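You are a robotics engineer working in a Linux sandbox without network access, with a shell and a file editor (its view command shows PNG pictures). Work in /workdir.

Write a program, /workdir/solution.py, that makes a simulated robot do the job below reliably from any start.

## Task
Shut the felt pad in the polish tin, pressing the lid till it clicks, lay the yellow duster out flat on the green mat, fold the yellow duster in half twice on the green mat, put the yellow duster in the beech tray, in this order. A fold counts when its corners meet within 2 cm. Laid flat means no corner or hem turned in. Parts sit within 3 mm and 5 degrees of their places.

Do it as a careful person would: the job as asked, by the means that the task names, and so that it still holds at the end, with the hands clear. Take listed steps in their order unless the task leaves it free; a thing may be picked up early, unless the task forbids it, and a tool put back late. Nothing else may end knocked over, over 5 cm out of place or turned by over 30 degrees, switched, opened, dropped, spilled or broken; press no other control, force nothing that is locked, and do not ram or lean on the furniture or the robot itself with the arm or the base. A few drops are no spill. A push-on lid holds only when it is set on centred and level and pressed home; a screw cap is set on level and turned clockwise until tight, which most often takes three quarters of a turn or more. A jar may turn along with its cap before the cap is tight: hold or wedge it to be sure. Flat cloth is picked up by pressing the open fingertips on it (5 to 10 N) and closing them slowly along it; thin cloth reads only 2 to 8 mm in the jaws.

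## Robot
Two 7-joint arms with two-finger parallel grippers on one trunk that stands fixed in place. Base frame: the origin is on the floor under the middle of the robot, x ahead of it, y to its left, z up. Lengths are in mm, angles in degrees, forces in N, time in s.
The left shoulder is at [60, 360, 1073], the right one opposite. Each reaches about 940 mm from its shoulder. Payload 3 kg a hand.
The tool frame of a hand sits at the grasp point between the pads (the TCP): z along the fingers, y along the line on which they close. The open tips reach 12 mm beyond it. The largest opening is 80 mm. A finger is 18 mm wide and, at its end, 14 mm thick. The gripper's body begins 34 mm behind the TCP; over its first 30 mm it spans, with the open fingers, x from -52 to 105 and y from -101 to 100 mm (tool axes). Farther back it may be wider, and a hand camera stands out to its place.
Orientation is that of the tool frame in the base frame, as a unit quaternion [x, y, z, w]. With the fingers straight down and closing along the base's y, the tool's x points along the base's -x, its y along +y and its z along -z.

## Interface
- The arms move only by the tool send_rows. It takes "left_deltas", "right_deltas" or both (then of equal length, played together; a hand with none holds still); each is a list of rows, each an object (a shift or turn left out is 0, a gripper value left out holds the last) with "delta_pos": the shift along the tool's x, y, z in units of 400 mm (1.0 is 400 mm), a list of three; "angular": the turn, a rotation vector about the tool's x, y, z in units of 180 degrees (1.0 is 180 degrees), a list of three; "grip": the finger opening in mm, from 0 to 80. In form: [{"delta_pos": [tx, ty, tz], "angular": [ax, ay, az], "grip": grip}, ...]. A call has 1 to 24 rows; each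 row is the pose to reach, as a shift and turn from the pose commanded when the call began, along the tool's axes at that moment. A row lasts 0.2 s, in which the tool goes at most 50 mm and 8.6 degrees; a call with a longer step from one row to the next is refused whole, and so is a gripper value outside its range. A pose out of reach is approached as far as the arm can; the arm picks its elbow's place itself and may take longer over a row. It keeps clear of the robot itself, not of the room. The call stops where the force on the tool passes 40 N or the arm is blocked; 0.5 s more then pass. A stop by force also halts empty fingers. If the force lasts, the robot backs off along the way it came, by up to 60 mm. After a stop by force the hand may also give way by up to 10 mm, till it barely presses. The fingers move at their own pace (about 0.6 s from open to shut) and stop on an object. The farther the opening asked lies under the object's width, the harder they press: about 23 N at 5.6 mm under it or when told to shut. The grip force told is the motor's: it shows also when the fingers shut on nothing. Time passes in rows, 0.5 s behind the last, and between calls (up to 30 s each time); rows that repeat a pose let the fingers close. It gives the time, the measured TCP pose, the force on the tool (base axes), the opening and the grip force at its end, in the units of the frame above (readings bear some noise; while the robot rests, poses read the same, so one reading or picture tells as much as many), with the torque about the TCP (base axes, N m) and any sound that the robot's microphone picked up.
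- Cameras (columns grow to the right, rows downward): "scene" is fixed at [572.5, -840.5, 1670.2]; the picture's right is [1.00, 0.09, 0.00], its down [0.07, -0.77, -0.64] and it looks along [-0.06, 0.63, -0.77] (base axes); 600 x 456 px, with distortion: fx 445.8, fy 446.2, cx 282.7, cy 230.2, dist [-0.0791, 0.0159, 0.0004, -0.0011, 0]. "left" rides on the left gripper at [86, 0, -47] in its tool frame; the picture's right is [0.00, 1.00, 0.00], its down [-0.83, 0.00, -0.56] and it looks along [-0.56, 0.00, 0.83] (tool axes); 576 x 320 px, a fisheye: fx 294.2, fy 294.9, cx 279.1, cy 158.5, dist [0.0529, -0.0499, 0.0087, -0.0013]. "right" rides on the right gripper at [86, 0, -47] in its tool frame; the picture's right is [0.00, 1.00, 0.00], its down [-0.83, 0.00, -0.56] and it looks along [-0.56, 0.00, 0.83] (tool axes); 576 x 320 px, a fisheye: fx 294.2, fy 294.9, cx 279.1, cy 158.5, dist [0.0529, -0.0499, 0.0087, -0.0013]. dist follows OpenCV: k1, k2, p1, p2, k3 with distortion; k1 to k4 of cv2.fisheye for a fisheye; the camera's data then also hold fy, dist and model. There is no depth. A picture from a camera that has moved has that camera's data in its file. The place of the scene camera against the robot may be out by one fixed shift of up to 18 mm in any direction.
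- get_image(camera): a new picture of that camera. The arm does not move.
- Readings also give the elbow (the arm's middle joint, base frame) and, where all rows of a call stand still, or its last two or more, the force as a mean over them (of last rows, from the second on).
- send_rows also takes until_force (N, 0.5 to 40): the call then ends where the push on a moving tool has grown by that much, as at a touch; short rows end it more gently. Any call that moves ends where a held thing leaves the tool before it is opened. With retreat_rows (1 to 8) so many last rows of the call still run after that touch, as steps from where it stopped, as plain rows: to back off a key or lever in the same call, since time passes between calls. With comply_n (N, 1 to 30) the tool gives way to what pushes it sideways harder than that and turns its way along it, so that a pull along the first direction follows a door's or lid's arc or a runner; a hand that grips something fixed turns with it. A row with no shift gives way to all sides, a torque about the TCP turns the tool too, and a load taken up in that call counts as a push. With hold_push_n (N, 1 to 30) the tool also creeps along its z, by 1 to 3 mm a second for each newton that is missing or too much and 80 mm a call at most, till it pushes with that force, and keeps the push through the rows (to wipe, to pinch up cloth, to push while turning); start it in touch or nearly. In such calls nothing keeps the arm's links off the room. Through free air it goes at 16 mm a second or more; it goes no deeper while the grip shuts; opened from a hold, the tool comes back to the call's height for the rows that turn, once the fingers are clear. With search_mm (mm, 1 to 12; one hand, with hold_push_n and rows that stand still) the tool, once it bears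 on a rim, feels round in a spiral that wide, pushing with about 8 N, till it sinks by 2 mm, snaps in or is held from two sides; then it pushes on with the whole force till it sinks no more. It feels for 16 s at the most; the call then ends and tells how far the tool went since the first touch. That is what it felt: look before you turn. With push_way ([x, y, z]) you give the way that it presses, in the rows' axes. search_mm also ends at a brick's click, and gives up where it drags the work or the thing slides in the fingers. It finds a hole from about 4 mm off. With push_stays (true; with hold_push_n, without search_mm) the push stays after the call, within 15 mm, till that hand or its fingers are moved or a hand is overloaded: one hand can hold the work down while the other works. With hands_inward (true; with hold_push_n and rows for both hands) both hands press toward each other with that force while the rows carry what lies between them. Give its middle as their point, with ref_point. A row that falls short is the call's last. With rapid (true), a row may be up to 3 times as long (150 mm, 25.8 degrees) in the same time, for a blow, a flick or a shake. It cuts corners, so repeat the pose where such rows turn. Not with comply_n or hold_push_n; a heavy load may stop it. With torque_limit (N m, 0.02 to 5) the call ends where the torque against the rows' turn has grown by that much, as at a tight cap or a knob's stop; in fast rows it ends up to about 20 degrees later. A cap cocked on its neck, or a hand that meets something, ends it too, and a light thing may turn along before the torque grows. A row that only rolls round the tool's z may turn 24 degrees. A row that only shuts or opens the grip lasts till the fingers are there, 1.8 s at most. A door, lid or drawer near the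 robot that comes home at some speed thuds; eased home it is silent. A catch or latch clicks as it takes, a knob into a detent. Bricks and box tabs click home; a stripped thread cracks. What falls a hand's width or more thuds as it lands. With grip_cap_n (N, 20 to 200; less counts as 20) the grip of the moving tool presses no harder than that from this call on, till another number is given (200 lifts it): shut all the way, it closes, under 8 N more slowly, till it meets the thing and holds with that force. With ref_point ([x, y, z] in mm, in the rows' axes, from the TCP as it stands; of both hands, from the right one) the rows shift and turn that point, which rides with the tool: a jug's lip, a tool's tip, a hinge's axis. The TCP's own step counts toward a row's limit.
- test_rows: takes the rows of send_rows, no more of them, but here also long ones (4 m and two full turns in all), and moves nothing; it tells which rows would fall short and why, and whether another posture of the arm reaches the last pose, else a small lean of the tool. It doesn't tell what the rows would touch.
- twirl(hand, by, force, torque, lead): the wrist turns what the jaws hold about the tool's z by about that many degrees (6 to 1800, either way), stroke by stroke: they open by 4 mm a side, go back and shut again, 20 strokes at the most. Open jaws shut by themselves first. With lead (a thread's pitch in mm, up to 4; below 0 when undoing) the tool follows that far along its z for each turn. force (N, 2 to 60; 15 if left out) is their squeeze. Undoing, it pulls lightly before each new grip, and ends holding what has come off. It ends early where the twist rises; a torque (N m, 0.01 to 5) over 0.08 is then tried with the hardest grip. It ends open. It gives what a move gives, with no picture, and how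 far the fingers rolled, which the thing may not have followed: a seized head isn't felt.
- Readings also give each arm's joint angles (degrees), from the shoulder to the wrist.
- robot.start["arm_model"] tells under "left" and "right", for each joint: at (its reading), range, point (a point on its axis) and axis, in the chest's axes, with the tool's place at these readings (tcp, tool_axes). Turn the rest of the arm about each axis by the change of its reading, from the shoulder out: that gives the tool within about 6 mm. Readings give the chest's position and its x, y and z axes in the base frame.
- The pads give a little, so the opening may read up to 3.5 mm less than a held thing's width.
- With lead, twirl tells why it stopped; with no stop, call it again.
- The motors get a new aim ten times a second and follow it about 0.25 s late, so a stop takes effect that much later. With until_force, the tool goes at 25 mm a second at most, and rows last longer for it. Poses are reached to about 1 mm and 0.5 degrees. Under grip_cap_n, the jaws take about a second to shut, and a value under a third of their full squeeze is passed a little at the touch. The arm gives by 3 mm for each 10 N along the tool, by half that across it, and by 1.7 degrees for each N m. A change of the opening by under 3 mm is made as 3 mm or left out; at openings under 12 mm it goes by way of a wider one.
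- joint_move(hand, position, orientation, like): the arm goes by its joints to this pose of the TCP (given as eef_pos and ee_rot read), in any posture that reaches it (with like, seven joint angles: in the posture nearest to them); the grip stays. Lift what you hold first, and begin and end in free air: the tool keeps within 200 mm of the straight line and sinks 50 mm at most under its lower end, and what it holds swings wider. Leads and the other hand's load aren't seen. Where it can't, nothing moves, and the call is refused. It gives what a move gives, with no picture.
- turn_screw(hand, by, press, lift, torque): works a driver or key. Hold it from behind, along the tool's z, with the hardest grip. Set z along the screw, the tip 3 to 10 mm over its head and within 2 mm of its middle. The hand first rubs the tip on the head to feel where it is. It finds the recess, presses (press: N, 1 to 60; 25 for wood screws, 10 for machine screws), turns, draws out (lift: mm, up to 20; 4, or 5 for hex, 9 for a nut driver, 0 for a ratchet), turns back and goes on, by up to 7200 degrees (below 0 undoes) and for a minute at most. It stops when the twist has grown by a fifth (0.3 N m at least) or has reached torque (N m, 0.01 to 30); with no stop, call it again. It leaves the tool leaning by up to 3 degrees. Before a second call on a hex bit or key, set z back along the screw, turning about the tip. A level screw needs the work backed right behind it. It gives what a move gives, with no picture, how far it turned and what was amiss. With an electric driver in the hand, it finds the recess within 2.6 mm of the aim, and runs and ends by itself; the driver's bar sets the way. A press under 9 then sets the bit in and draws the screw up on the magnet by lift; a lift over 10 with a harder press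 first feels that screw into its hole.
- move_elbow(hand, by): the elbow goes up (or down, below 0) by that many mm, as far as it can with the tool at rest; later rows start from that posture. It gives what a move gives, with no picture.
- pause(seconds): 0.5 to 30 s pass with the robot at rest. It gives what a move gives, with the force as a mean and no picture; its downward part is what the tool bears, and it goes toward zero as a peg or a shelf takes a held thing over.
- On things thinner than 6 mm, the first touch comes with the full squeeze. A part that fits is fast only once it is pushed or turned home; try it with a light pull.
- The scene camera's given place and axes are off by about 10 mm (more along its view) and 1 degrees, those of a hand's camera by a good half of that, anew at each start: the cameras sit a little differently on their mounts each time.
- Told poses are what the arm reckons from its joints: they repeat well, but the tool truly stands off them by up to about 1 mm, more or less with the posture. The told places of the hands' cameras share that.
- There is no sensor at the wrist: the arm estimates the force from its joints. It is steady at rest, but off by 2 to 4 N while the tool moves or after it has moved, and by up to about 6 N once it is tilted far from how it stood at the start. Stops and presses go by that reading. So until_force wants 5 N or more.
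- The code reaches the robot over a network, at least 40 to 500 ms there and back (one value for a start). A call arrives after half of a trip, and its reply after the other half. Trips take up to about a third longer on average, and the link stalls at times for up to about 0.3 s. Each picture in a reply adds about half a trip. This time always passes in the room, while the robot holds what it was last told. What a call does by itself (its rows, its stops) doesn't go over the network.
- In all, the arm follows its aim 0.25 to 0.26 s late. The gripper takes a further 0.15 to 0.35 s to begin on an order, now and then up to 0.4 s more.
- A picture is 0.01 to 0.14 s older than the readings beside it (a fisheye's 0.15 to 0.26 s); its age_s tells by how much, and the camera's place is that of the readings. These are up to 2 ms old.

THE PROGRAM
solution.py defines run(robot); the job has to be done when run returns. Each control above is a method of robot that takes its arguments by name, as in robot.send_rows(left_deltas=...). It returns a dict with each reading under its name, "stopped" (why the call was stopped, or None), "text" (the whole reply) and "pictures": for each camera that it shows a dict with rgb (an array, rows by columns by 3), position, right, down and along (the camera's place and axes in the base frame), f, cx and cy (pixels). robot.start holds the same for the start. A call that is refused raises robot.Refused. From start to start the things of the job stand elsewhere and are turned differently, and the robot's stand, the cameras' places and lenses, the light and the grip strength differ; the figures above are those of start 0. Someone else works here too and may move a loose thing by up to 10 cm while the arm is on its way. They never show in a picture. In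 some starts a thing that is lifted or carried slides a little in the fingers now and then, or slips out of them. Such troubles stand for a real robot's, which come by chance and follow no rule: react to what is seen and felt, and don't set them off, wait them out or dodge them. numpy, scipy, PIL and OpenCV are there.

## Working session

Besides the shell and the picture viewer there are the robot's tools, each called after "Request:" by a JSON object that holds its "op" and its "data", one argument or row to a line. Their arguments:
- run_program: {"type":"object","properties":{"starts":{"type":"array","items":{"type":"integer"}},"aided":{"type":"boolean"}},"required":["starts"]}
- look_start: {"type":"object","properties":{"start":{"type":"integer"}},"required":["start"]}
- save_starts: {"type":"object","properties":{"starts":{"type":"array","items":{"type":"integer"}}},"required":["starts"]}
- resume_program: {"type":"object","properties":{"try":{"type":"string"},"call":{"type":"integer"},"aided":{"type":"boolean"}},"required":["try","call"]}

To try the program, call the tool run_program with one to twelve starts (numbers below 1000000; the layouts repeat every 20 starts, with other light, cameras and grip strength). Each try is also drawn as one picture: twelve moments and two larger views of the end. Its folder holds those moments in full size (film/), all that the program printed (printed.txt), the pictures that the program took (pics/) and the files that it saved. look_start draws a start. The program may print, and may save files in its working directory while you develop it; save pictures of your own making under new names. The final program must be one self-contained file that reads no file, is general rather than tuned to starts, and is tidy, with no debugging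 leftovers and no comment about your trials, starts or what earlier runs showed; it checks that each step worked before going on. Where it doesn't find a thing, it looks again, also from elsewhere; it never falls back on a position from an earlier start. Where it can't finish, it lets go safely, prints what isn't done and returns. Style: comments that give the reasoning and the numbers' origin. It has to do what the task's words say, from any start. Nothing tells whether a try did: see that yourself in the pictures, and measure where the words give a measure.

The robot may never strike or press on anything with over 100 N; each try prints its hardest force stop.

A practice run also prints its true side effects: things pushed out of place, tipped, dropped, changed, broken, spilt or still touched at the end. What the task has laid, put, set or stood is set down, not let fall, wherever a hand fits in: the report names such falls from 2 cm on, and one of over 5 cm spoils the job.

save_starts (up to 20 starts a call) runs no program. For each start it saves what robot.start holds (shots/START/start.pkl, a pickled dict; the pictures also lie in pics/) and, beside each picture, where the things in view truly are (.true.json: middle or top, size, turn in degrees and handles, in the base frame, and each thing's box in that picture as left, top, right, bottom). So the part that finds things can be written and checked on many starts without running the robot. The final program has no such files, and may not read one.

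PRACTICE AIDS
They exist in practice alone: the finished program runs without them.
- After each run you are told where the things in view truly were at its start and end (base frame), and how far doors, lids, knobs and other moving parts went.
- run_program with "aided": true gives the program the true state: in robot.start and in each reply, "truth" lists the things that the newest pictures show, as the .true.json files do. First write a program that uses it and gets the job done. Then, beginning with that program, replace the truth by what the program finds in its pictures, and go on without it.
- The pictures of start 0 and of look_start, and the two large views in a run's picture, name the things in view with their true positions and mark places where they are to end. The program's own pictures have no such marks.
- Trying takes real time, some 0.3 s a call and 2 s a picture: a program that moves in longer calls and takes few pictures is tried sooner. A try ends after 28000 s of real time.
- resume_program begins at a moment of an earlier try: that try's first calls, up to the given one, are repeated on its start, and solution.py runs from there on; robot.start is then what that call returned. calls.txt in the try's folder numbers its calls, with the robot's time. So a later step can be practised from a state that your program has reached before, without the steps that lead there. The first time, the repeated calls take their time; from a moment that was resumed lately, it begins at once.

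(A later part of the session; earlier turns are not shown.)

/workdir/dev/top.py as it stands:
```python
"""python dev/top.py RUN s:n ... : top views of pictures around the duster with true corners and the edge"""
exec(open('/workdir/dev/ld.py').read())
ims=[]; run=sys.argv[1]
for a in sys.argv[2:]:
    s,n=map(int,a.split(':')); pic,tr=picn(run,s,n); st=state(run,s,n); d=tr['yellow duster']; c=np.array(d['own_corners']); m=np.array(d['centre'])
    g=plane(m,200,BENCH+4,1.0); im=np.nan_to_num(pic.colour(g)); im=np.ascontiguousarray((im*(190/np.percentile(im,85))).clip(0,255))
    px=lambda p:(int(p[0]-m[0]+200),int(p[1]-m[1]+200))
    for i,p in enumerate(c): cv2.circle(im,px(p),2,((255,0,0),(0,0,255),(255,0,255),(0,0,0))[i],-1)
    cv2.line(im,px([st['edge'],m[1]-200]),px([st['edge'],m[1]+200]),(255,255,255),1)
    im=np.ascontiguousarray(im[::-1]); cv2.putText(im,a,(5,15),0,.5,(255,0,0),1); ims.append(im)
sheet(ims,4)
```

```bash
cd /workdir; python dev/rep.py 053 | cut -c1-330; python dev/t30.py 053 | cut -c1-200; echo; sed -n '/fetch_duster-see_board/,$p' runs/053_start266/log.txt | cut -c1-230 | grep -v "see_tray\|slide_tray" | head -70
```

```text
260  p31flat[257,401,402,0.9] p32flat[270,397,421,0.91] p33flat[301,438,424,0.99] p34flat[304,434,436,1.0] p35flat[304,434,436,1.0] p36h[3,3] p37h[2,3] p38h[2,2] hook[2.7, 2.6] hook[2.7, 2.6] p41Q6 p42Q6 p45Q5 hook[5.6, 13.3] hook[5.6, 13.3] p46Q5 
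      Done.
262  p34flat[266,403,407,0.89] p35flat[284,406,415,0.89] p36flat[298,441,418,0.97] p37flat[305,436,435,1.0] p38flat[305,436,435,1.0] p39h[1,4] p40h[1,4] p41h[1,4] hook[2.4, 2.4] hook[2.4, 2.4] p44Q7 p45Q7 p48Q8 p49Q7 hook[4.0, 4.0] hook[4.0, 4.0] p50Q6 
      Done.
264  p33flat[257,405,401,0.88] p34flat[265,400,417,0.92] p35flat[295,438,416,0.97] p36flat[304,432,436,1.0] p37flat[304,432,436,1.0] p38h[2,3] p39h[2,3] p40h[2,3] p41h[2,2] hook[2.6, 2.6] hook[2.6, 2.6] p44Q7 p45Q8 p48Q8 hook[4.1, 4.3] hook[4.1, 4.3] p49Q7 
      Done.
266  SHORT#205smooth/land p40flat[166,340,293,0.65] p41flat[166,340,293,0.65] 
      Trying again: the pad is not in the jaws. | Stopped: a move was stopped (stopped in row 2 (right hand): the force on the tool passed its limit at 40 N (the readings are from after the stop); the commanded pose is now the measured one). [lay the duster flat]
267  p33flat[272,406,406,0.9] p34flat[285,397,417,0.89] p35flat[302,439,424,1.0] p36flat[305,436,435,1.0] p37flat[305,436,435,1.0] p38h[4,4] p39h[3,4] p40h[3,4] hook[2.7, 2.3] hook[2.7, 2.3] p43Q6 p44Q6 p47Q7 hook[4.3, 4.3] hook[4.3, 4.3] p48Q7 
      Done.
269  p33flat[269,404,406,0.89] p34flat[273,403,419,0.91] p35flat[296,441,414,0.97] p36flat[304,435,436,1.0] p37flat[304,435,436,1.0] p38h[3,2] p39h[3,2] p40h[2,2] p41h[2,3] hook[2.7, 2.7] hook[2.7, 2.7] p44Q9 p45Q8 p48Q9 hook[5.3, 4.6] hook[5.3, 4.6] p49Q6 
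      Done.
270  p33flat[260,400,402,0.87] p34flat[272,402,417,0.9] p35flat[299,439,421,0.98] p36flat[304,435,435,1.0] p37flat[304,435,435,1.0] p38h[4,4] p39h[4,4] p40h[4,4] hook[2.6, 2.3] hook[2.6, 2.3] p43Q6 p44Q7 p47Q7 hook[3.9, 3.9] hook[3.9, 3.9] p48Q7 
      Done.
271  p31flat[260,403,408,0.9] p32flat[297,419,436,0.99] p33flat[305,436,435,1.0] p34flat[305,436,435,1.0] p35h[3,7] p36h[3,6] p37h[2,6] hook[2.7, 2.7] hook[2.7, 2.7] p40Q8 p41Q9 p44Q8 hook[4.6, 4.6] hook[4.6, 4.6] p45Q24 
      Done.
272  p33flat[274,409,410,0.92] p34flat[282,403,415,0.89] p35flat[295,438,420,0.98] p36flat[304,436,434,1.0] p37flat[304,436,434,1.0] p38h[3,4] p39h[3,4] p40h[3,4] hook[2.7, 2.5] hook[2.7, 2.5] p43Q7 p44Q8 p47Q8 hook[4.2, 5.1] hook[4.2, 5.1] p48Q8 
      Done.
274  p31flat[268,401,408,0.89] p32flat[295,418,437,1.0] p33flat[305,438,433,1.0] p34flat[305,438,433,1.0] p35h[4,6] p36h[2,6] p37h[4,5] p38h[3,6] hook[2.6, 2.0] hook[2.6, 2.0] p41Q7 p42Q7 p45Q6 hook[4.6, 4.0] hook[4.6, 4.0] p46Q6 
      Done.
275  p33flat[288,412,417,0.95] p34flat[297,422,438,1.0] p35flat[304,434,436,1.0] p36flat[304,434,436,1.0] p37h[3,2] p38h[3,2] p39h[3,2] hook[2.7, 2.6] hook[2.7, 2.6] p42Q8 p43Q8 p46Q8 hook[5.1, 13.6] hook[5.1, 13.6] p47Q146 
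      Stopped: the duster does not lie folded within the tray. [put it in the tray]
277  p33flat[263,399,404,0.89] p34flat[268,400,421,0.91] p35flat[300,441,419,0.97] p36flat[305,434,436,1.0] p37flat[305,434,436,1.0] p38h[0,3] p39h[1,2] p40h[0,2] p41h[1,2] hook[3.1, 2.5] hook[3.1, 2.5] p44Q9 p45Q10 p48Q9 hook[4.5, 5.3] hook[4.5, 5.3] p49Q13 
      Done.
053 260 jut  12 len 310 dy0   3 far@hook [-4.  3.] far@end [2. 2.] top-far0 [0. 2.] top-tcp [30.  8.] tcpL-far0 [-30.  -6.] R-L [   0. -109.] => top-bottom [-2.  0.]
053 262 jut  13 len 310 dy0   6 far@hook [-3.  2.] far@end [0. 3.] top-far0 [1. 2.] top-tcp [30.  9.] tcpL-far0 [-30.  -8.] R-L [  -0. -109.] => top-bottom [ 0. -2.]
053 264 jut  10 len 310 dy0   2 far@hook [-6.  5.] far@end [-1.  4.] top-far0 [-0. -1.] top-tcp [29.  8.] tcpL-far0 [-30.  -9.] R-L [   1. -109.] => top-bottom [ 0. -5.]
053 267 jut  11 len 310 dy0   4 far@hook [-4.  2.] far@end [2. 2.] top-far0 [0. 4.] top-tcp [30.  9.] tcpL-far0 [-30.  -6.] R-L [   1. -111.] => top-bottom [-2.  1.]
053 269 jut  11 len 310 dy0   4 far@hook [-5.  4.] far@end [1. 2.] top-far0 [-2.  0.] top-tcp [30.  8.] tcpL-far0 [-32.  -8.] R-L [   2. -109.] => top-bottom [-3. -2.]
053 270 jut  13 len 310 dy0   6 far@hook [-2.  2.] far@end [2. 4.] top-far0 [4. 2.] top-tcp [29. 11.] tcpL-far0 [-25.  -9.] R-L [  -1. -110.] => top-bottom [ 2. -2.]
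053 271 jut  13 len 310 dy0   4 far@hook [-3.  2.] far@end [4. 1.] top-far0 [0. 4.] top-tcp [28.  7.] tcpL-far0 [-28.  -3.] R-L [  -0. -111.] => top-bottom [-3.  3.]
053 272 jut  13 len 309 dy0   6 far@hook [-2.  2.] far@end [0. 1.] top-far0 [-2.  2.] top-tcp [27.  9.] tcpL-far0 [-29.  -6.] R-L [  -0. -111.] => top-bottom [-2.  2.]
053 274 jut   9 len 310 dy0   3 far@hook [-6.  5.] far@end [1. 4.] top-far0 [2. 2.] top-tcp [28.  8.] tcpL-far0 [-25.  -6.] R-L [  -1. -110.] => top-bottom [ 2. -3.]
053 275 jut  12 len 310 dy0   3 far@hook [-3.  2.] far@end [8. 0.] top-far0 [ 6. -2.] top-tcp [36.  6.] tcpL-far0 [-30.  -8.] R-L [   1. -111.] => top-bottom [-1. -2.]
053 277 jut  12 len 310 dy0   1 far@hook [-2.  2.] far@end [3. 0.] top-far0 [-1.  4.] top-tcp [30. 12.] tcpL-far0 [-31.  -8.] R-L [   1. -110.] => top-bottom [-4.  4.]

#146 PIC p33_fetch_duster-see_board left ([[393, 129, 761], [346, 195, 761], [642, 242, 773], [688, 169, 761]], 0.37, 780.0)
#147 t=239.1 see_duster/fly n=3  l [512.4, 204.1, 1108.5] F[-2, 1, -1] o80.0   
#149 PIC p34_fetch_duster-see_duster left ([[393, 129, 761], [346, 195, 761], [642, 242, 773], [688, 169, 761]], 0.37, 780.0)
#150 t=243.7 fetch_duster/land n=8  l [518.2, 194.5, 807.0] F[-2, 0, -1] o80.0   
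#151 t=245.4 fetch_duster/land n=4  l [518.0, 195.3, 776.0] F[0, 1, 2] o80.0   
#152 t=248.1 fetch_duster/press n=9 {'hold_push_n': 5} l [499.5, 47.2, 772.7] F[1, 2, 0] o80.0   
#153 t=249.9 lay_flat/fetch_duster n=4  l [498.8, 47.1, 757.8] F[-2, 1, 0] o80.0   
#154 t=252.0 fetch_duster/press n=6 {'hold_push_n': 5} l [491.4, -12.4, 755.5] F[0, 4, 7] o80.0   
#155 t=254.9 fetch_duster/press n=10 {'hold_push_n': 5} l [538.9, -156.9, 755.4] F[1, 4, 5] o80.0   
#156 t=256.2 lay_flat/fetch_duster n=2  l [538.5, -156.1, 812.3] F[-1, 0, 1] o80.0   
#157 t=257.4 lay_flat/fetch_duster n=1  l [539.2, -157.5, 816.1] F[-1, 0, 0] o80.0   
#158 t=258.7 fly/rise n=2  l [538.9, -157.9, 880.2] F[-1, -1, -1] o80.0   
#159 t=262.2 stand_aside/fly n=12  l [477.8, 272.8, 1011.0] F[0, 1, -2] o80.0   
#160 t=265.8 see_duster/fly n=13  r [537.3, -127.6, 1110.0] F[-1, 0, 0] o80.0   
#162 PIC p35_fetch_duster-see_duster right ([[413, -203, 741], [368, -144, 741], [663, -97, 750], [711, -154, 741]], 0.38, 760.0)
#163 t=270.0 stand_aside/fly n=5  r [480.6, -261.4, 1010.2] F[-2, 0, -2] o80.0   
#164 t=272.6 see_board/fly n=5  l [579.0, 141.5, 1109.5] F[0, -1, -1] o80.0   
#166 PIC p36_push_board-see_board left ([[413, -203, 741], [368, -144, 741], [663, -97, 750], [711, -154, 741]], 0.38, 760.0)
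#167 t=277.1 stand_aside/fly n=7  r [480.0, -538.5, 1010.3] F[-2, 0, 0] o80.0   
#168 t=281.1 slide/land n=12  l [538.6, -138.0, 787.1] F[0, 1, -2] o80.0   
#169 t=282.8 slide/land n=4  l [539.4, -138.4, 755.9] F[0, 2, 1] o80.0   
#170 t=285.7 slide/press n=10 {'hold_push_n': 5} l [528.2, -128.0, 755.4] F[-2, 1, 3] o80.0   
#171 t=288.6 slide/press n=10 {'hold_push_n': 5} l [411.0, -126.0, 755.5] F[2, 0, 3] o80.0   
#172 t=289.9 fetch_duster/slide n=2  l [410.3, -125.7, 812.9] F[2, 0, -1] o80.0   
#173 t=291.3 fly/rise n=2  l [410.5, -125.6, 879.2] F[-1, 0, -1] o80.0   
#174 t=295.3 see_duster/fly n=14  l [478.8, -126.6, 1110.8] F[0, 2, -2] o80.0   
#176 PIC p37_fetch_duster-see_duster left ([[367, 9, 741], [433, 44, 741], [431, -255, 750], [367, -293, 741]], 0.39, 760.0)
#177 t=301.2 pinch/land n=11  l [403.0, 16.7, 786.6] F[0, 1, -1] o38.2 r [396.0, -224.3, 785.1] F[0, -2, -2] o37.6   
#178 t=302.9 pinch/land n=4  l [403.7, 16.8, 756.5] F[1, 2, 1] o38.2 r [395.1, -224.1, 756.3] F[-1, 1, 0] o37.6   
#179 t=309.5 pinch/press n=4 {'hold_push_n': 7} l [404.5, 15.8, 755.4] F[-1, 3, 9] o2.5 r [395.8, -223.4, 755.6] F[-1, -2, 8] o3.2   
#180 t=310.8 lay_flat/pinch n=2  l [404.3, 15.8, 755.6] F[2, 2, 4] o2.5 r [394.9, -223.7, 756.0] F[0, 0, 3] o3.2   
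#181 t=314.7 lay_flat n=14  l [652.3, -15.4, 787.8] F[-1, 1, -2] o2.5 r [651.8, -256.4, 789.7] F[-2, -1, -1] o3.0   
#182 t=317.8 lay_flat n=11  l [648.0, -16.9, 763.0] F[1, 0, -1] o2.5 r [646.4, -257.1, 763.0] F[-2, -1, -2] o2.9   
#183 t=321.1 spread/press n=8 {'hold_push_n': 6} l [649.5, -16.8, 755.2] F[1, 2, 6] o45.8 r [646.8, -256.7, 755.3] F[0, -1, 1] o46.4   
#184 t=322.5 lay_flat/spread n=2  l [648.6, -15.9, 801.3] F[-1, 2, 0] o45.9 r [646.8, -256.7, 803.7] F[-1, 2, 1] o46.4   
#185 t=323.7 lay_flat/spread n=1  l [649.7, -17.3, 805.0] F[-1, 3, 0] o45.9 r [647.0, -257.1, 805.2] F[0, -1, -1] o46.4   
#186 t=325.2 fly/rise n=2  l [649.5, -16.9, 880.3] F[1, 1, 2] o45.9   
#187 t=327.9 stand_aside/fly n=9  l [479.8, 273.0, 1009.4] F[-1, 0, -1] o45.9   
#188 t=330.0 fly/rise n=2  r [647.4, -257.0, 879.8] F[0, 1, -1] o46.4   
#189 t=332.6 see_duster/fly n=8  r [539.2, -125.6, 1109.7] F[-1, -1, -2] o80.0   
#191 PIC p38_smooth-see_duster right ([[455, -105, 741], [666, 12, 741], [663, -291, 741], [538, -251, 741]], 0.47, 767.0)
#192 t=338.2 smooth/land n=12  l [646.2, -15.0, 784.4] F[-2, 2, -1] o0.0 r [626.1, -273.7, 784.5] F[-2, -1, -1] o0.0   
#193 t=339.8 smooth/land n=3  l [646.5, -14.6, 756.1] F[-3, 0, -2] o0.0 r [626.3, -274.6, 756.0] F[-2, -1, 1] o0.0   
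#194 t=345.5 smooth/press n=24 {'hold_push_n': 5} l [662.6, -12.7, 754.5] F[-1, 0, 6] o0.0 r [545.6, -265.3, 755.6] F[2, 4, 4] o0.0   
#195 t=351.3 press/press n=24 {'hold_push_n': 5} l [678.2, -7.7, 754.0] F[-4, -3, 6] o0.0 r [454.4, -256.6, 755.3] F[3, 2, 6] o0.0   
#196 t=356.1 press/press n=19 {'hold_push_n': 5} l [693.0, -3.1, 754.1] F[-1, 1, 4] o0.0 r [384.6, -251.1, 752.1] F[1, 1, 1] o0.0   
#197 t=358.2 lay_flat/smooth n=2  l [692.7, -2.4, 810.0] F[0, 1, -1] o0.0 r [384.7, -250.5, 811.4] F[-1, -2, -2] o0.0   
#198 t=359.5 lay_flat/smooth n=1  l [693.4, -2.4, 814.3] F[0, 0, -1] o0.0 r [384.4, -251.7, 812.2] F[0, 0, -1] o0.0   
#199 t=360.8 fly/rise n=2  l [693.8, -2.4, 879.1] F[-1, 1, -1] o0.0   
#200 t=363.6 stand_aside/fly n=10  l [479.0, 271.9, 1009.9] F[-2, 1, -1] o0.0   
#201 t=365.3 fly/rise n=2  r [384.3, -250.9, 879.8] F[-1, 1, -1] o0.0   
#202 t=367.8 see_duster/fly n=8  r [539.7, -127.0, 1110.7] F[-1, -1, -2] o80.0   
#204 PIC p39_smooth-see_duster right ([[443, -16, 741], [718, -8, 741], [543, -248, 741], [418, -156, 741]], 0.49, 772.0)
#205 t=372.8 smooth/land n=11  l [473.8, -30.6, 869.0] F[0, 1, -3] o0.0 r [612.1, -113.8, 864.5] F[-1, 0, -1] o0.0   ['left hand out of reach, approached as far as the arm can: row 9 (row 9: the arm would meet the other arm; short
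#206 t=374.8 smooth/land n=5  l [473.0, -34.6, 784.5] F[-1, 1, 1] o0.0 r [611.6, -114.0, 785.4] F[0, 0, 0] o0.0   
#207 t=376.5 smooth/land n=4  l [472.5, -34.6, 754.7] F[1, 1, 0] o0.0 r [612.6, -113.7, 755.1] F[-2, 0, -1] o0.0   
#208 t=382.2 smooth/press n=24 {'hold_push_n': 5} l [442.8, -11.6, 753.9] F[1, 1, 3] o0.0 r [640.7, -191.0, 753.4] F[-1, 1, 4] o0.0   
#209 t=387.4 press/press n=21 {'hold_push_n': 5} l [412.5, 10.6, 754.0] F[3, -3, 6] o0.0 r [665.6, -263.8, 753.5] F[-3, 4, 6] o0.0   
#210 t=389.5 lay_flat/smooth n=2  l [411.2, 12.6, 811.5] F[-1, 0, -1] o0.0 r [665.9, -267.5, 810.3] F[-2, 0, -1] o0.0   
#211 t=391.3 lay_flat/smooth n=1  l [412.2, 10.7, 813.9] F[-1, 1, 0] o0.0 r [665.9, -263.3, 813.9] F[-1, -1, -2] o0.0   
#212 t=392.6 fly/rise n=2  l [412.1, 11.5, 879.4] F[-2, 2, -1] o0.0   
#213 t=395.2 stand_aside/fly n=8  l [481.6, 272.5, 1009.4] F[1, 2, -1] o0.0   
#214 t=396.5 fly/rise n=2  r [665.5, -263.7, 879.8] F[-1, -1, 0] o0.0   
#215 t=399.1 see_duster/fly n=8  r [537.8, -130.1, 1110.2] F[0, -2, -2] o80.0   
#217 PIC p40_smooth-see_duster right ([[444, 3, 741], [710, -114, 741], [559, -317, 743], [421, -161, 741]], 0.65, 774.0)
#218 t=402.4 see_duster/fly n=2  r [544.0, -176.6, 1109.3] F[-1, 0, -2] o80.0   
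#220 PIC p41_smooth-see_duster right ([[444, 3, 741], [710, -114, 741], [559, -317, 743], [421, -161, 741]], 0.65, 774.0)
#221 t=408.8 pinch/land n=13  r [386.2, -218.3, 783.7] F[-2, 2, -1] o36.0   
#222 t=410.4 pinch/land n=3  r [387.9, -218.4, 754.1] F[-2, 1, -2] o36.0   
#223 t=411.6 pinch/press n=4 {'hold_push_n': 7} r [387.3, -218.4, 752.2] F[0, -1, 3] o36.0 stopped in row 2 (right hand): the force on the tool passed its limit at 40 N (the readings are from after the stop); the commanded pose is
```

```bash
cd /workdir; tac runs/053_start275/log.txt | sed '/turn_duster-see_duster/q' | tac | grep -v "see_tray\|slide_tray" | cut -c1-250 | head -60
```

```text
#261 PIC p43_turn_duster-see_duster left ([[307, -114, 747], [299, -114, 746], [300, -116, 742], [302, -114, 741]], 0.26, 762.0)
#265 t=471.4 stand_aside/fly n=8  l [481.2, 238.3, 1010.8] F[-1, -1, 2] o79.7   
#271 t=483.2 release/rise n=2  r [500.1, -161.9, 816.4] F[0, 0, 0] o21.9   
#272 t=484.5 fly/rise n=2  r [500.1, -161.8, 880.3] F[0, 0, 0] o21.9   
#276 t=491.1 stand_aside/fly n=9  r [479.5, -445.9, 1010.7] F[0, 0, 0] o79.6   
#277 t=494.3 slide/land n=11  l [379.2, -46.5, 787.9] F[0, 0, 3] o59.8   
#278 t=495.7 slide/land n=3  l [379.0, -46.0, 758.2] F[0, 1, 3] o59.8   
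#279 t=497.7 slide/press n=6 {'hold_push_n': 5} l [308.9, -45.9, 756.7] F[4, 0, 4] o59.7   
#280 t=498.9 take_hems/slide n=2  l [309.6, -45.4, 815.5] F[0, 1, 3] o59.8   
#281 t=500.1 fly/rise n=2  l [310.1, -45.5, 880.4] F[0, -1, 2] o59.8   
#282 t=502.4 see_duster/fly n=7  l [427.7, -45.1, 1109.3] F[1, -1, 2] o79.7   
#284 PIC p46_take_hems-see_duster left ([[238, -115, 746], [230, -115, 745], [232, -117, 739], [234, -115, 738]], 0.26, 762.0)
#285 t=507.0 hook/fly n=6  l [418.1, 151.1, 1000.4] F[1, -1, 2] o79.7 q[-76, 49, 111, 144, -49, 68, -22]   
#286 joint_move left [-70, 64, 108, 143, -60, 80, -15]
#287 t=511.1 hook/fly n=6  r [418.7, -252.6, 999.7] F[0, -1, -1] o79.6 q[-24, -32, 41, 154, 25, 54, -93]   
#288 joint_move right [-93, 60, 114, 150, -54, 75, -31]
#289 t=517.2 hook/fly n=4  l [373.7, 42.4, 959.6] F[1, 1, 1] o79.7 q[-49, 57, 99, 140, -62, 71, -1]   
#290 joint_move left [-53, 42, 100, 141, -50, 59, -8]
#291 t=520.2 hook/fly n=4  r [374.2, -143.4, 959.6] F[-1, -2, -1] o79.6 q[-76, 50, 109, 152, -54, 63, -14]   
#292 joint_move right [-76, 50, 109, 152, -54, 63, -15]
#293 t=522.8 take_hems/hook n=4  l [320.8, 4.9, 832.6] F[2, 0, 3] o67.8 q[-25, 33, 67, 148, -111, 29, 45] r [320.2, -103.4, 833.9] F[-1, -3, 1] o67.7 q[-50, 31, 82, 160, -102, 35, 32]   
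#294 t=525.0 take_hems/hook n=7  l [247.0, 6.2, 749.6] F[1, 0, 4] o67.8 q[-11, 47, 57, 150, -129, 43, 62] r [247.5, -103.7, 751.0] F[-1, -1, 0] o67.7 q[-23, 41, 60, 160, -121, 46, 55]   
#295 t=526.0 take_hems/hook n=1  l [247.3, 5.7, 750.7] F[1, -1, 2] o67.8 q[-11, 47, 57, 150, -128, 44, 62] r [246.4, -104.2, 751.1] F[-2, 0, -1] o67.7 q[-24, 41, 60, 160, -121, 46, 55]   
#296 t=528.2 take_hems/hook n=7  l [272.6, 5.7, 751.1] F[-1, -2, 2] o67.8 q[-12, 47, 56, 147, -128, 40, 59] r [273.0, -102.7, 750.6] F[-1, -1, 0] o67.7 q[-25, 40, 59, 158, -122, 44, 52]   
#297 t=531.0 take_hems/hook n=10  l [285.2, 5.3, 773.7] F[-1, 0, -1] o67.8 q[-15, 42, 59, 148, -125, 37, 56] r [285.2, -104.7, 773.6] F[-2, -3, -1] o67.7 q[-29, 35, 63, 159, -116, 39, 48]   
#298 t=535.2 take_hems/hook n=14 {'grip_cap_n': 40} l [255.0, 5.1, 763.6] F[3, -2, 7] o5.1 q[-12, 44, 59, 150, -126, 41, 61] r [254.5, -103.5, 763.5] F[0, -1, 2] o13.6 q[-26, 37, 63, 161, -119, 43, 54]   
#299 t=536.2 take_hems/hook n=1 {'grip_cap_n': 40} l [254.9, 5.1, 763.6] F[3, -2, 7] o5.1 q[-12, 44, 59, 150, -126, 41, 61] r [254.5, -103.5, 763.5] F[-1, -1, 2] o13.6 q[-26, 37, 63, 161, -119, 43, 54]   
#300 t=539.7 take_hems/hook n=13  l [341.1, 5.7, 849.6] F[0, 0, 2] o4.9 q[-30, 33, 67, 147, -88, 21, 22] r [340.1, -103.9, 851.8] F[-1, -1, -1] o13.4 q[-55, 27, 84, 158, -77, 28, 8]   
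#301 t=544.9 put_in_tray n=22  l [596.1, -229.3, 948.0] F[-1, 2, 2] o4.8 q[11, 66, 62, 65, -48, 62, -25] r [595.8, -335.3, 950.5] F[0, -1, -1] o12.4 q[-77, 52, 86, 124, -55, 64, -51]   
#302 t=550.5 put_in_tray n=24  l [453.5, -230.6, 771.3] F[0, 0, 4] o4.9 q[19, 59, 40, 95, -87, 31, 20] r [453.0, -338.5, 770.3] F[1, 0, 1] o12.6 q[-83, 53, 61, 150, -120, 33, -10]   
#303 t=552.7 put_in_tray n=7  l [444.8, -229.0, 818.9] F[2, -2, 3] o33.8 q[11, 58, 50, 98, -70, 35, 5] r [445.4, -336.9, 820.0] F[0, -1, 0] o33.7 q[-89, 43, 72, 154, -89, 32, -29]   
#304 t=555.7 put_in_tray n=7  l [540.5, -190.4, 901.1] F[1, 0, 0] o33.8 q[0, 60, 61, 90, -52, 49, -16] r [540.5, -298.6, 899.7] F[0, -3, -2] o33.7 q[-77, 47, 82, 136, -57, 53, -45]   
#305 t=559.0 stand_aside/fly n=9  l [481.5, 123.0, 1010.8] F[1, -1, 2] o33.8   
#306 t=561.0 see_duster/fly n=6  r [501.3, -276.4, 1110.0] F[0, 1, -1] o80.1   
#308 PIC p47_put_in_tray-see_duster right ([[456, -282, 747], [462, -293, 749], [535, -264, 788], [418, -177, 747]], 0.26, 797.0)
#309 t=564.2 let_go n=1 {'grip_cap_n': 40} l [481.8, 122.7, 1010.7] F[0, 1, 0] o40.0 r [501.2, -276.3, 1110.1] F[0, 1, -1] o40.0   
#313 t=570.4 stand_aside/fly n=2  l [479.8, 198.2, 1010.3] F[1, -2, 2] o40.0   
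#319 t=583.6 release/rise n=2  r [476.4, -202.2, 816.1] F[0, -2, -1] o26.5   
#320 t=584.8 fly/rise n=2  r [476.1, -202.9, 880.2] F[0, -1, -1] o26.5   
```

```bash
cd /workdir; grep -h "lay_flat/pinch n=2" runs/04[0-4]_start*/log.txt runs/05[1-3]_start*/log.txt | grep -oE " o[0-9.]+" | paste - - | sort | uniq -c | awk '{printf "%s:%s,%s  ", $1,$2,$3}'; echo; grep -h "take_hems/hook n=1 " runs/044_start*/log.txt runs/05[1-3]_start*/log.txt | grep -oE " o[0-9.]+" | paste - - | awk '{printf "%s,%s  ", $1,$2}'; echo; sed -n 298,300p runs/053_start275/calls.txt | cut -c1-300; python dev/top.py 053 266:35 266:37 266:38 266:39 267:32 275:46 260:45 271:44 275:47 260:46 271:45 277:49
```

```text
1:o2.1,o2.1  4:o2.2,o2.2  1:o2.3,o2.0  4:o2.3,o2.3  1:o2.3,o2.6  1:o2.4,o1.8  1:o2.4,o2.0  1:o2.4,o2.1  7:o2.4,o2.4  1:o2.5,o1.4  1:o2.5,o2.1  2:o2.5,o2.2  2:o2.5,o2.3  2:o2.5,o2.5  1:o2.5,o2.7  1:o2.5,o3.2  1:o2.5,o3.6  1:o2.6,o1.8  1:o2.6,o2.0  1:o2.6,o2.1  4:o2.6,o2.3  1:o2.6,o2.4  4:o2.6,o2.6  1:o2.6,o2.7  3:o2.6,o2.8  1:o2.6,o2.9  1:o2.7,o2.1  1:o2.7,o2.2  5:o2.7,o2.3  5:o2.7,o2.7  3:o2.8,o2.4  2:o2.8,o2.5  1:o2.8,o2.6  1:o2.8,o2.8  1:o2.8,o7.0  1:o2.9,o2.4  1:o2.9,o2.5  2:o2.9,o2.6  1:o3.0,o2.2  2:o3.0,o2.3  1:o3.0,o2.6  1:o3.1,o2.5  1:o3.1,o2.7  1:o3.3,o2.7  
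o68.0,o68.4  o68.0,o68.4  o2.7,o2.7  o68.0,o67.6  o4.9,o4.9  o2.6,o2.4  o68.0,o68.0  o5.9,o4.2  o2.6,o2.6  o4.1,o4.3  o67.9,o68.2  o2.8,o2.5  o67.6,o67.9  o6.2,o4.3  o67.4,o68.2  o67.4,o68.2  o2.7,o2.5  o68.0,o68.0  o68.0,o68.0  o4.6,o4.2  o2.6,o2.6  o68.0,o68.0  o68.0,o68.0  o4.3,o4.3  o67.8,o68.2  o67.8,o68.2  o2.9,o2.6  o5.1,o5.1  o67.9,o68.4  o2.6,o2.6  o68.1,o68.1  o4.7,o4.4  o68.0,o67.9  o68.0,o67.9  o2.6,o2.4  o67.5,o68.0  o4.6,o4.3  o2.6,o2.6  o4.8,o4.4  o67.9,o68.2  o67.9,o68.2  o3.1,o2.4  o4.5,o4.9  o68.0,o68.0  o2.5,o2.2  o67.7,o68.0  o67.7,o68.0  o5.0,o2.5  o68.0,o67.7  o4.3,o3.2  o67.7,o68.4  o3.6,o3.2  o3.2,o3.2  o2.7,o2.5  o4.2,o4.8  o68.0,o67.8  o2.8,o2.5  o67.7,o68.0  o4.3,o4.0  o68.0,o68.2  o68.0,o68.2  o2.8,o2.4  o4.4,o4.6  o68.0,o67.6  o68.0,o67.6  o2.7,o2.7  o67.6,o67.6  o4.2,o3.8  o68.0,o68.0  o2.7,o2.3  o68.0,o68.0  o5.7,o3.4  o4.2,o3.4  o68.0,o68.4  o68.0,o68.4  o4.2,o3.4  o67.6,o68.4  o4.2,o3.8  o2.6,o2.6  o67.6,o68.1  o5.5,o4.4  o67.8,o68.2  o2.6,o2.6  o4.8,o4.5  o67.7,o68.5  o67.7,o68.5  o2.6,o2.6  o68.1,o68.1  o68.1,o68.1  o4.4,o4.8  o67.6,o68.4  o67.6,o68.4  o2.7,o2.3  o67.6,o67.6  o4.6,o4.9  o2.7,o2.7  o4.7,o3.9  o2.9,o2.9  o4.3,o4.3  o67.8,o68.2  o2.7,o2.6  o68.0,o67.5  o5.6,o13.3  o2.4,o2.4  o4.0,o4.0  o2.6,o2.6  o4.1,o4.3  o2.7,o2.3  o4.3,o4.3  o2.7,o2.7  o5.3,o4.6  o68.1,o68.1  o68.1,o68.1  o2.6,o2.3  o67.6,o67.9  o67.6,o67.9  o3.9,o3.9  o67.6,o68.4  o2.7,o2.7  o4.6,o4.6  o67.8,o68.4  o2.7,o2.5  o4.2,o5.1  o2.6,o2.0  o68.0,o67.6  o4.6,o4.0  o68.0,o68.3  o2.7,o2.6  o67.8,o67.7  o5.1,o13.6  o68.0,o68.3  o3.1,o2.5  o68.0,o67.8  o4.5,o5.3  
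298 535.2 s send_rows
299 536.2 s send_rows
300 539.7 s send_rows
```

View /workdir/viz/a.png

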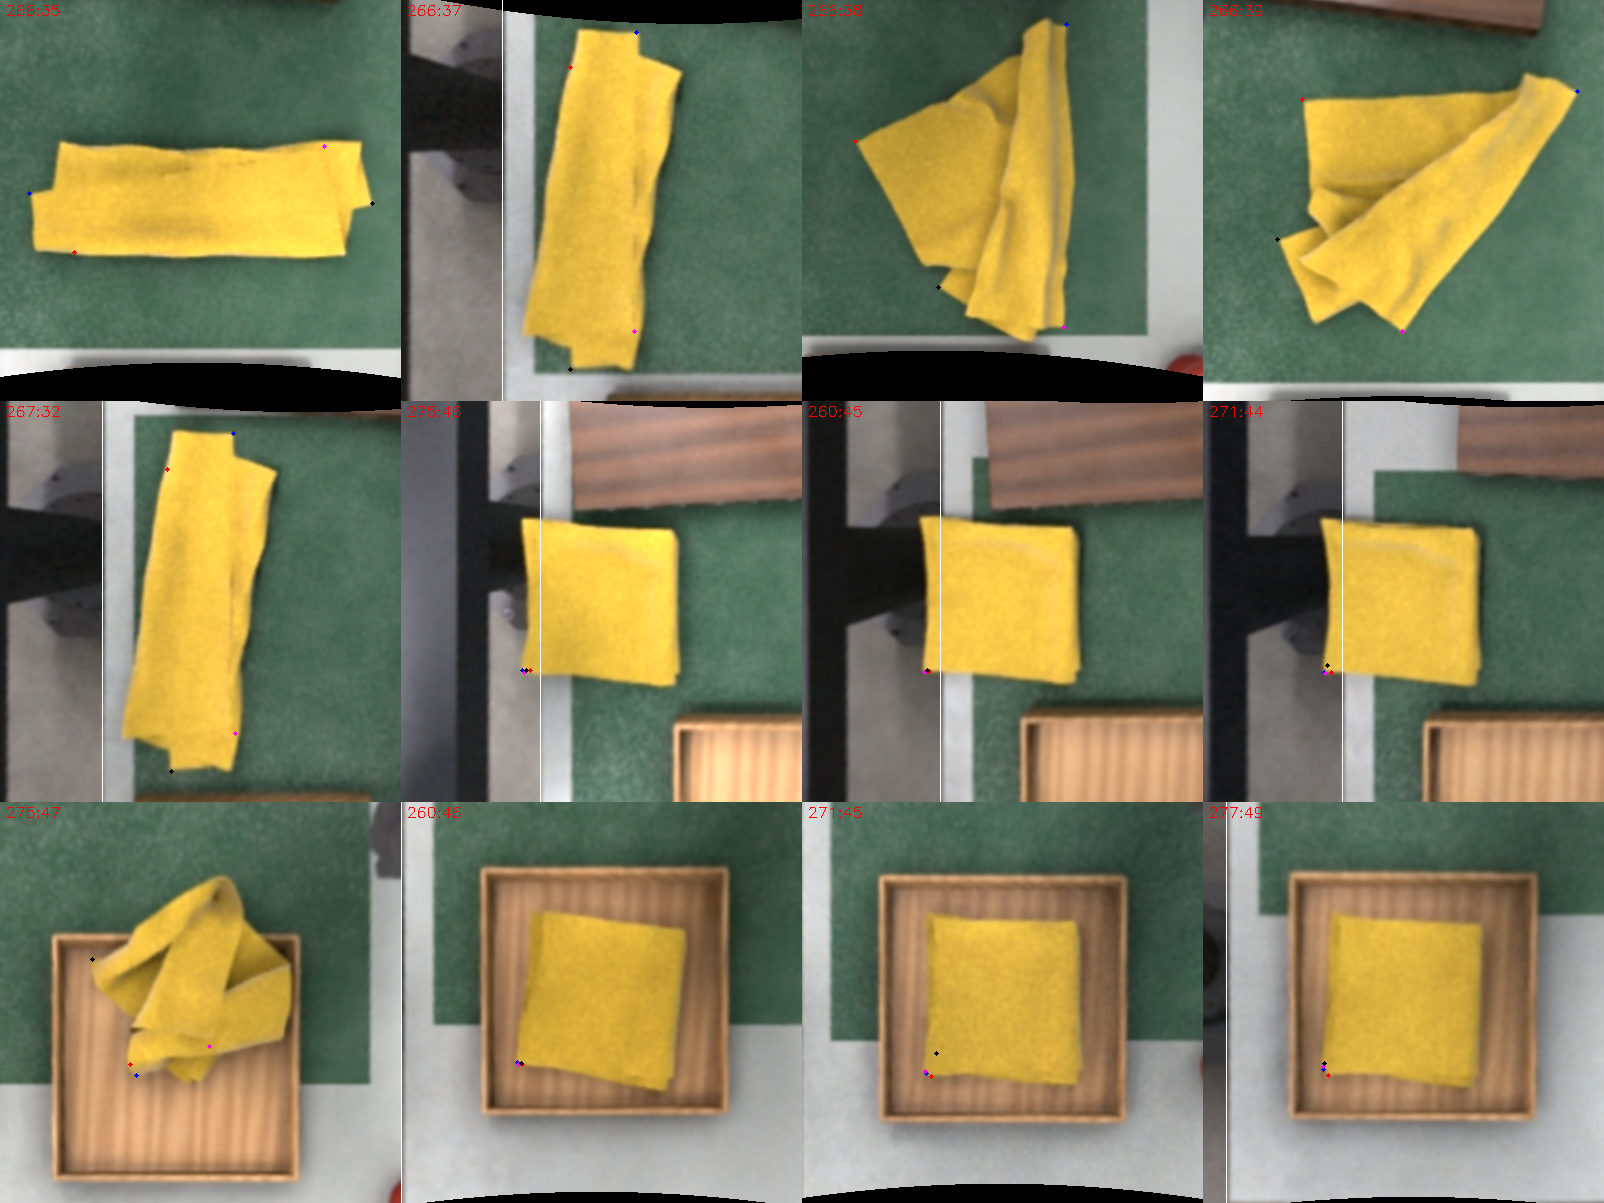

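```bash
cd /workdir; wc -l fin/*.py; cat fin/a_head.py fin/b_robot.py
```

```text
  106 fin/a_head.py
  145 fin/b_robot.py
  314 fin/c_vision.py
  756 fin/d_job.py
 1321 total
"""Shut the felt pad in the polish tin; lay the duster flat on the mat, fold it twice, put it in the tray.

Everything is located with the two hand cameras, which are first calibrated against the mat's edges.
Lengths are in mm and angles in degrees, in the base frame. The bench and the mat are square to the
robot, with the mat's tray side to the right (-y) and its board side to the left (+y).
"""
from typing import NamedTuple

import cv2
import numpy as np
from scipy.ndimage import gaussian_filter1d
from scipy.optimize import least_squares
from scipy.spatial.transform import Rotation

# Sizes of the things, as measured on them. Places are never assumed.
BENCH = 740.0                      # height of the bench top; the mat adds nothing measurable
MAT = 420.0, 400.0                 # along x and along y
TRAY_SIDE, TRAY_HIGH, TRAY_WALL, TRAY_FLOOR = 236.0, 26.0, 7.0, 6.0
BOARD, BOARD_HIGH = (360.0, 170.0), 20.0
TIN_RADIUS, TIN_HIGH, TIN_MOUTH, TIN_RED = 28.0, 40.2, 24.8, 26.5   # mouth: inner radius; red: height of the paint
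LID_RADIUS, LID_HIGH, SHUT_HIGH = 28.7, 14.5, 44.5                  # shut: height of the tin with its lid home
PAD_RADIUS, PAD_HIGH = 20.0, 15.2
CLOTH = 304.0                      # side of the duster when it lies flat

TIP, FINGER = 12.0, 14.0           # the tips reach this far beyond the TCP and are this thick
HANDS = ('left', 'right')
SIDE = {'left': 1, 'right': -1}
X, Y, Z = np.eye(3)


class Unfinished(Exception):
    """A step could not be completed."""


class OutOfReach(Unfinished):
    """An arm could not follow its line."""


# ---------------------------------------------------------------- geometry

def flat(p):
    return np.array([p[0], p[1], 0.0])


def length(v):
    return float(np.linalg.norm(v))


def unit(v):
    return flat(v) / length(flat(v))


def heading(angle):
    """Level unit vector, or one per angle."""
    a = np.radians(angle)
    return np.stack([np.cos(a), np.sin(a), np.zeros_like(a)], axis=-1)


def bearing(v):
    return float(np.degrees(np.arctan2(v[1], v[0])))


def left_of(v):
    return np.array([-v[1], v[0], 0.0])


def wrap(angle, period):
    return (angle + period / 2) % period - period / 2


class Box:
    """A level rectangle, `long` along its angle and `wide` across it."""

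    def __init__(self, centre, angle, long, wide):
        self.centre, self.angle, self.long, self.wide = flat(centre), float(angle), float(long), float(wide)
        self.along, self.across = heading(self.angle), heading(self.angle + 90)

    @classmethod
    def around(cls, points, near=0.0):
        """The smallest box around the points, with its angle within 45 degrees of `near`."""
        centre, size, angle = cv2.minAreaRect(np.float32(points[:, :2]))
        turned = near + wrap(angle - near, 90)
        swap = round((angle - turned) / 90) % 2
        return cls(centre, turned, size[swap], size[1 - swap])

    def toward(self, other, share):
        return Box(self.centre + (other.centre - self.centre) * share, self.angle + (other.angle - self.angle) * share,
                   self.long, self.wide)

    def corners(self):
        return np.array([self.centre + a * self.long / 2 * self.along + b * self.wide / 2 * self.across
                         for a, b in ((-1, -1), (1, -1), (1, 1), (-1, 1))])

    def gap(self, point):
        """Distance of a point from the box, negative inside it."""
        return -cv2.pointPolygonTest(np.float32(self.corners()[:, :2]), (float(point[0]), float(point[1])), True)

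    def rim(self, count=60):
        """Points along the four sides, with their outward normals."""
        corners = self.corners()
        share = np.linspace(0.03, 0.97, count)[:, None]
        sides = list(zip(corners, np.roll(corners, -1, axis=0)))
        return (np.vstack([p + (q - p) * share for p, q in sides]),
                np.vstack([np.tile(-left_of(unit(q - p)), (count, 1)) for p, q in sides]))


# ---------------------------------------------------------------- the arms

DOWN = Rotation.from_quat([0, 1, 0, 0])
# Joint angles with the elbow swung outward. From there a hand rolls near the trunk without straightening its wrist.
ELBOW_OUT = [-50, 45, 95, 145, -50, 60, -10]


class Aim(NamedTuple):
    """A pose of a hand, and the opening to have there (None keeps it).

    At yaw 0 the camera is on the robot's side of the fingers. A positive pitch swings the fingers
    toward the camera's side; roll swings them along the line on which they close."""
    at: np.ndarray
    yaw: float
    roll: float = 0.0
    pitch: float = 0.0
    grip: float = None

    def turn(self):
        return Rotation.from_euler('ZXY', self[1:4], degrees=True) * DOWN

    def shifted(self, by):
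        return self._replace(at=self.at + by)

    def toward(self, other, share):
        return Aim(*(a + (b - a) * share for a, b in zip(self[:4], other[:4])), other.grip)


def shoulder(hand):
    return np.array([60.0, 360.0 * SIDE[hand], 1073.0])


def spare_reach(hand, aim):
    """How far the arm is from being stretched out. The wrist lies 207 behind the TCP and 88 toward the
    shoulder, and gets 712 from the shoulder."""
    along = aim.turn().apply(Z)
    out = aim.at - shoulder(hand)
    out -= along * (out @ along)
    return 712 - length(aim.at - 207 * along - 88 * out / length(out) - shoulder(hand))


def within_reach(hand, aim):
    while spare_reach(hand, aim) < 15:
        aim = aim.shifted(5 * unit(shoulder(hand) - aim.at))
    return aim


class Arms:
    """Moves in the base frame. Every call starts from the measured pose, so no error is carried along."""

    def __init__(self, robot):
        self.robot, self.state = robot, robot.start

    def pose(self, hand):
        at = np.array(self.state[hand + '_eef_pos'], float)
        yaw, roll, pitch = (Rotation.from_quat(self.state[hand + '_ee_rot']) * DOWN.inv()).as_euler('ZXY', degrees=True)
        middle = bearing(at - shoulder(hand)) - 45 * SIDE[hand]      # the middle of the last joint's range
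        return Aim(at, middle + wrap(yaw - middle, 360), roll, pitch)

    def opening(self, hand):
        return self.state[hand + '_opening']

    def play(self, rows, **options):
        """One call; each row maps hands to aims. Returns whether it ended at a touch that was asked for."""
        for hand in rows[0]:
            start = self.pose(hand)
            back = start.turn().inv()
            options[hand + '_deltas'] = [
                {'delta_pos': list(back.apply(aim.at - start.at) / 400),
                 'angular': list((back * aim.turn()).as_rotvec() / np.pi),
                 **({} if aim.grip is None else {'grip': float(aim.grip)})} for aim in (row[hand] for row in rows)]
        self.state = self.robot.send_rows(**options)
        stopped = self.state['stopped']
        if stopped and 'as was asked' not in stopped:
            raise Unfinished(f'a move was stopped ({stopped})')
        return bool(stopped)

    def rows(self, stages, step, turn):
        """Straight lines through the stages, in rows of at most `step` mm and `turn` degrees."""
        rows, last = [], {hand: self.pose(hand) for hand in stages[0]}
        for stage in stages:
            count = int(np.ceil(max(max(length(aim.at - last[hand].at) / step,
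                                        length(np.subtract(aim[1:4], last[hand][1:4])) / turn, 1)
                                    for hand, aim in stage.items())))
            rows += [{hand: last[hand].toward(aim, (i + 1) / count) for hand, aim in stage.items()} for i in range(count)]
            last = stage
        return rows

    def miss(self, stage):
        return max(length(aim.at - self.pose(hand).at) for hand, aim in stage.items())

    def move(self, *stages, step=40.0, turn=7.5, within=3.0):
        """Through free air, to within so many mm of the last stage."""
        rows = self.rows(stages, step, turn)
        while rows:
            # An arm that lags or fell short at the end of a call first catches up with its line.
            rows = self.rows(rows[:1], 45.0, 8.0) + rows[1:]
            self.play(rows[:24])
            rows = rows[24:]
        for _ in range(2):
            if self.miss(stages[-1]) > within:
                self.play(self.rows(stages[-1:], 20.0, 4.0)[:24])
        if self.miss(stages[-1]) > within + 6:
            raise OutOfReach('a place is out of reach')

    def swing(self, hand, aim):
        """By the joints, into a known posture, if there is a way. The hand may sink by 50 mm, so both ends must be high."""
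        try:
            self.state = self.robot.joint_move(hand=hand, position=list(aim.at), orientation=list(aim.turn().as_quat()), like=ELBOW_OUT)
        except self.robot.Refused:
            return                 # nothing has moved; the next move shows whether the present posture will do
        if self.state['stopped']:
            raise Unfinished(f"a move was stopped ({self.state['stopped']})")

    def fly(self, hand, aim, within):
        """To a high place: first up, then in a straight line or, if the wrist gets stuck on that, by the joints."""
        self.rise(hand, min(aim.at[2], BENCH + 140))
        try:
            self.move({hand: aim}, within=within)
        except OutOfReach:
            self.rise(hand, BENCH + 200)
            self.swing(hand, aim._replace(at=flat(aim.at) + max(aim.at[2], BENCH + 220) * Z))
            self.move({hand: aim}, within=within)

    def rise(self, hand, z):
        pose = self.pose(hand)
        if pose.at[2] < z - 5:
            self.move({hand: pose.shifted((z - pose.at[2]) * Z)}, within=20)

    def feel(self, stage, force=7):
        """Slowly toward the stage; returns whether something was touched on the way."""
        return self.play(self.rows([stage], 4.0, 4.0), until_force=force)

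    def grip(self, hands, opening, cap=40):
        self.state = self.robot.send_rows(**{hand + '_deltas': [{'grip': opening}] for hand in hands}, grip_cap_n=cap)

    def lift(self, hands, by):
        self.move({hand: self.pose(hand).shifted(by * Z) for hand in hands})

    def shot(self, hand):
        """The fisheyes' pictures are a quarter of a second old, so the arm first comes to rest."""
        self.state = self.robot.pause(seconds=0.5)
        return self.robot.get_image(camera=hand)['pictures'][hand]
```

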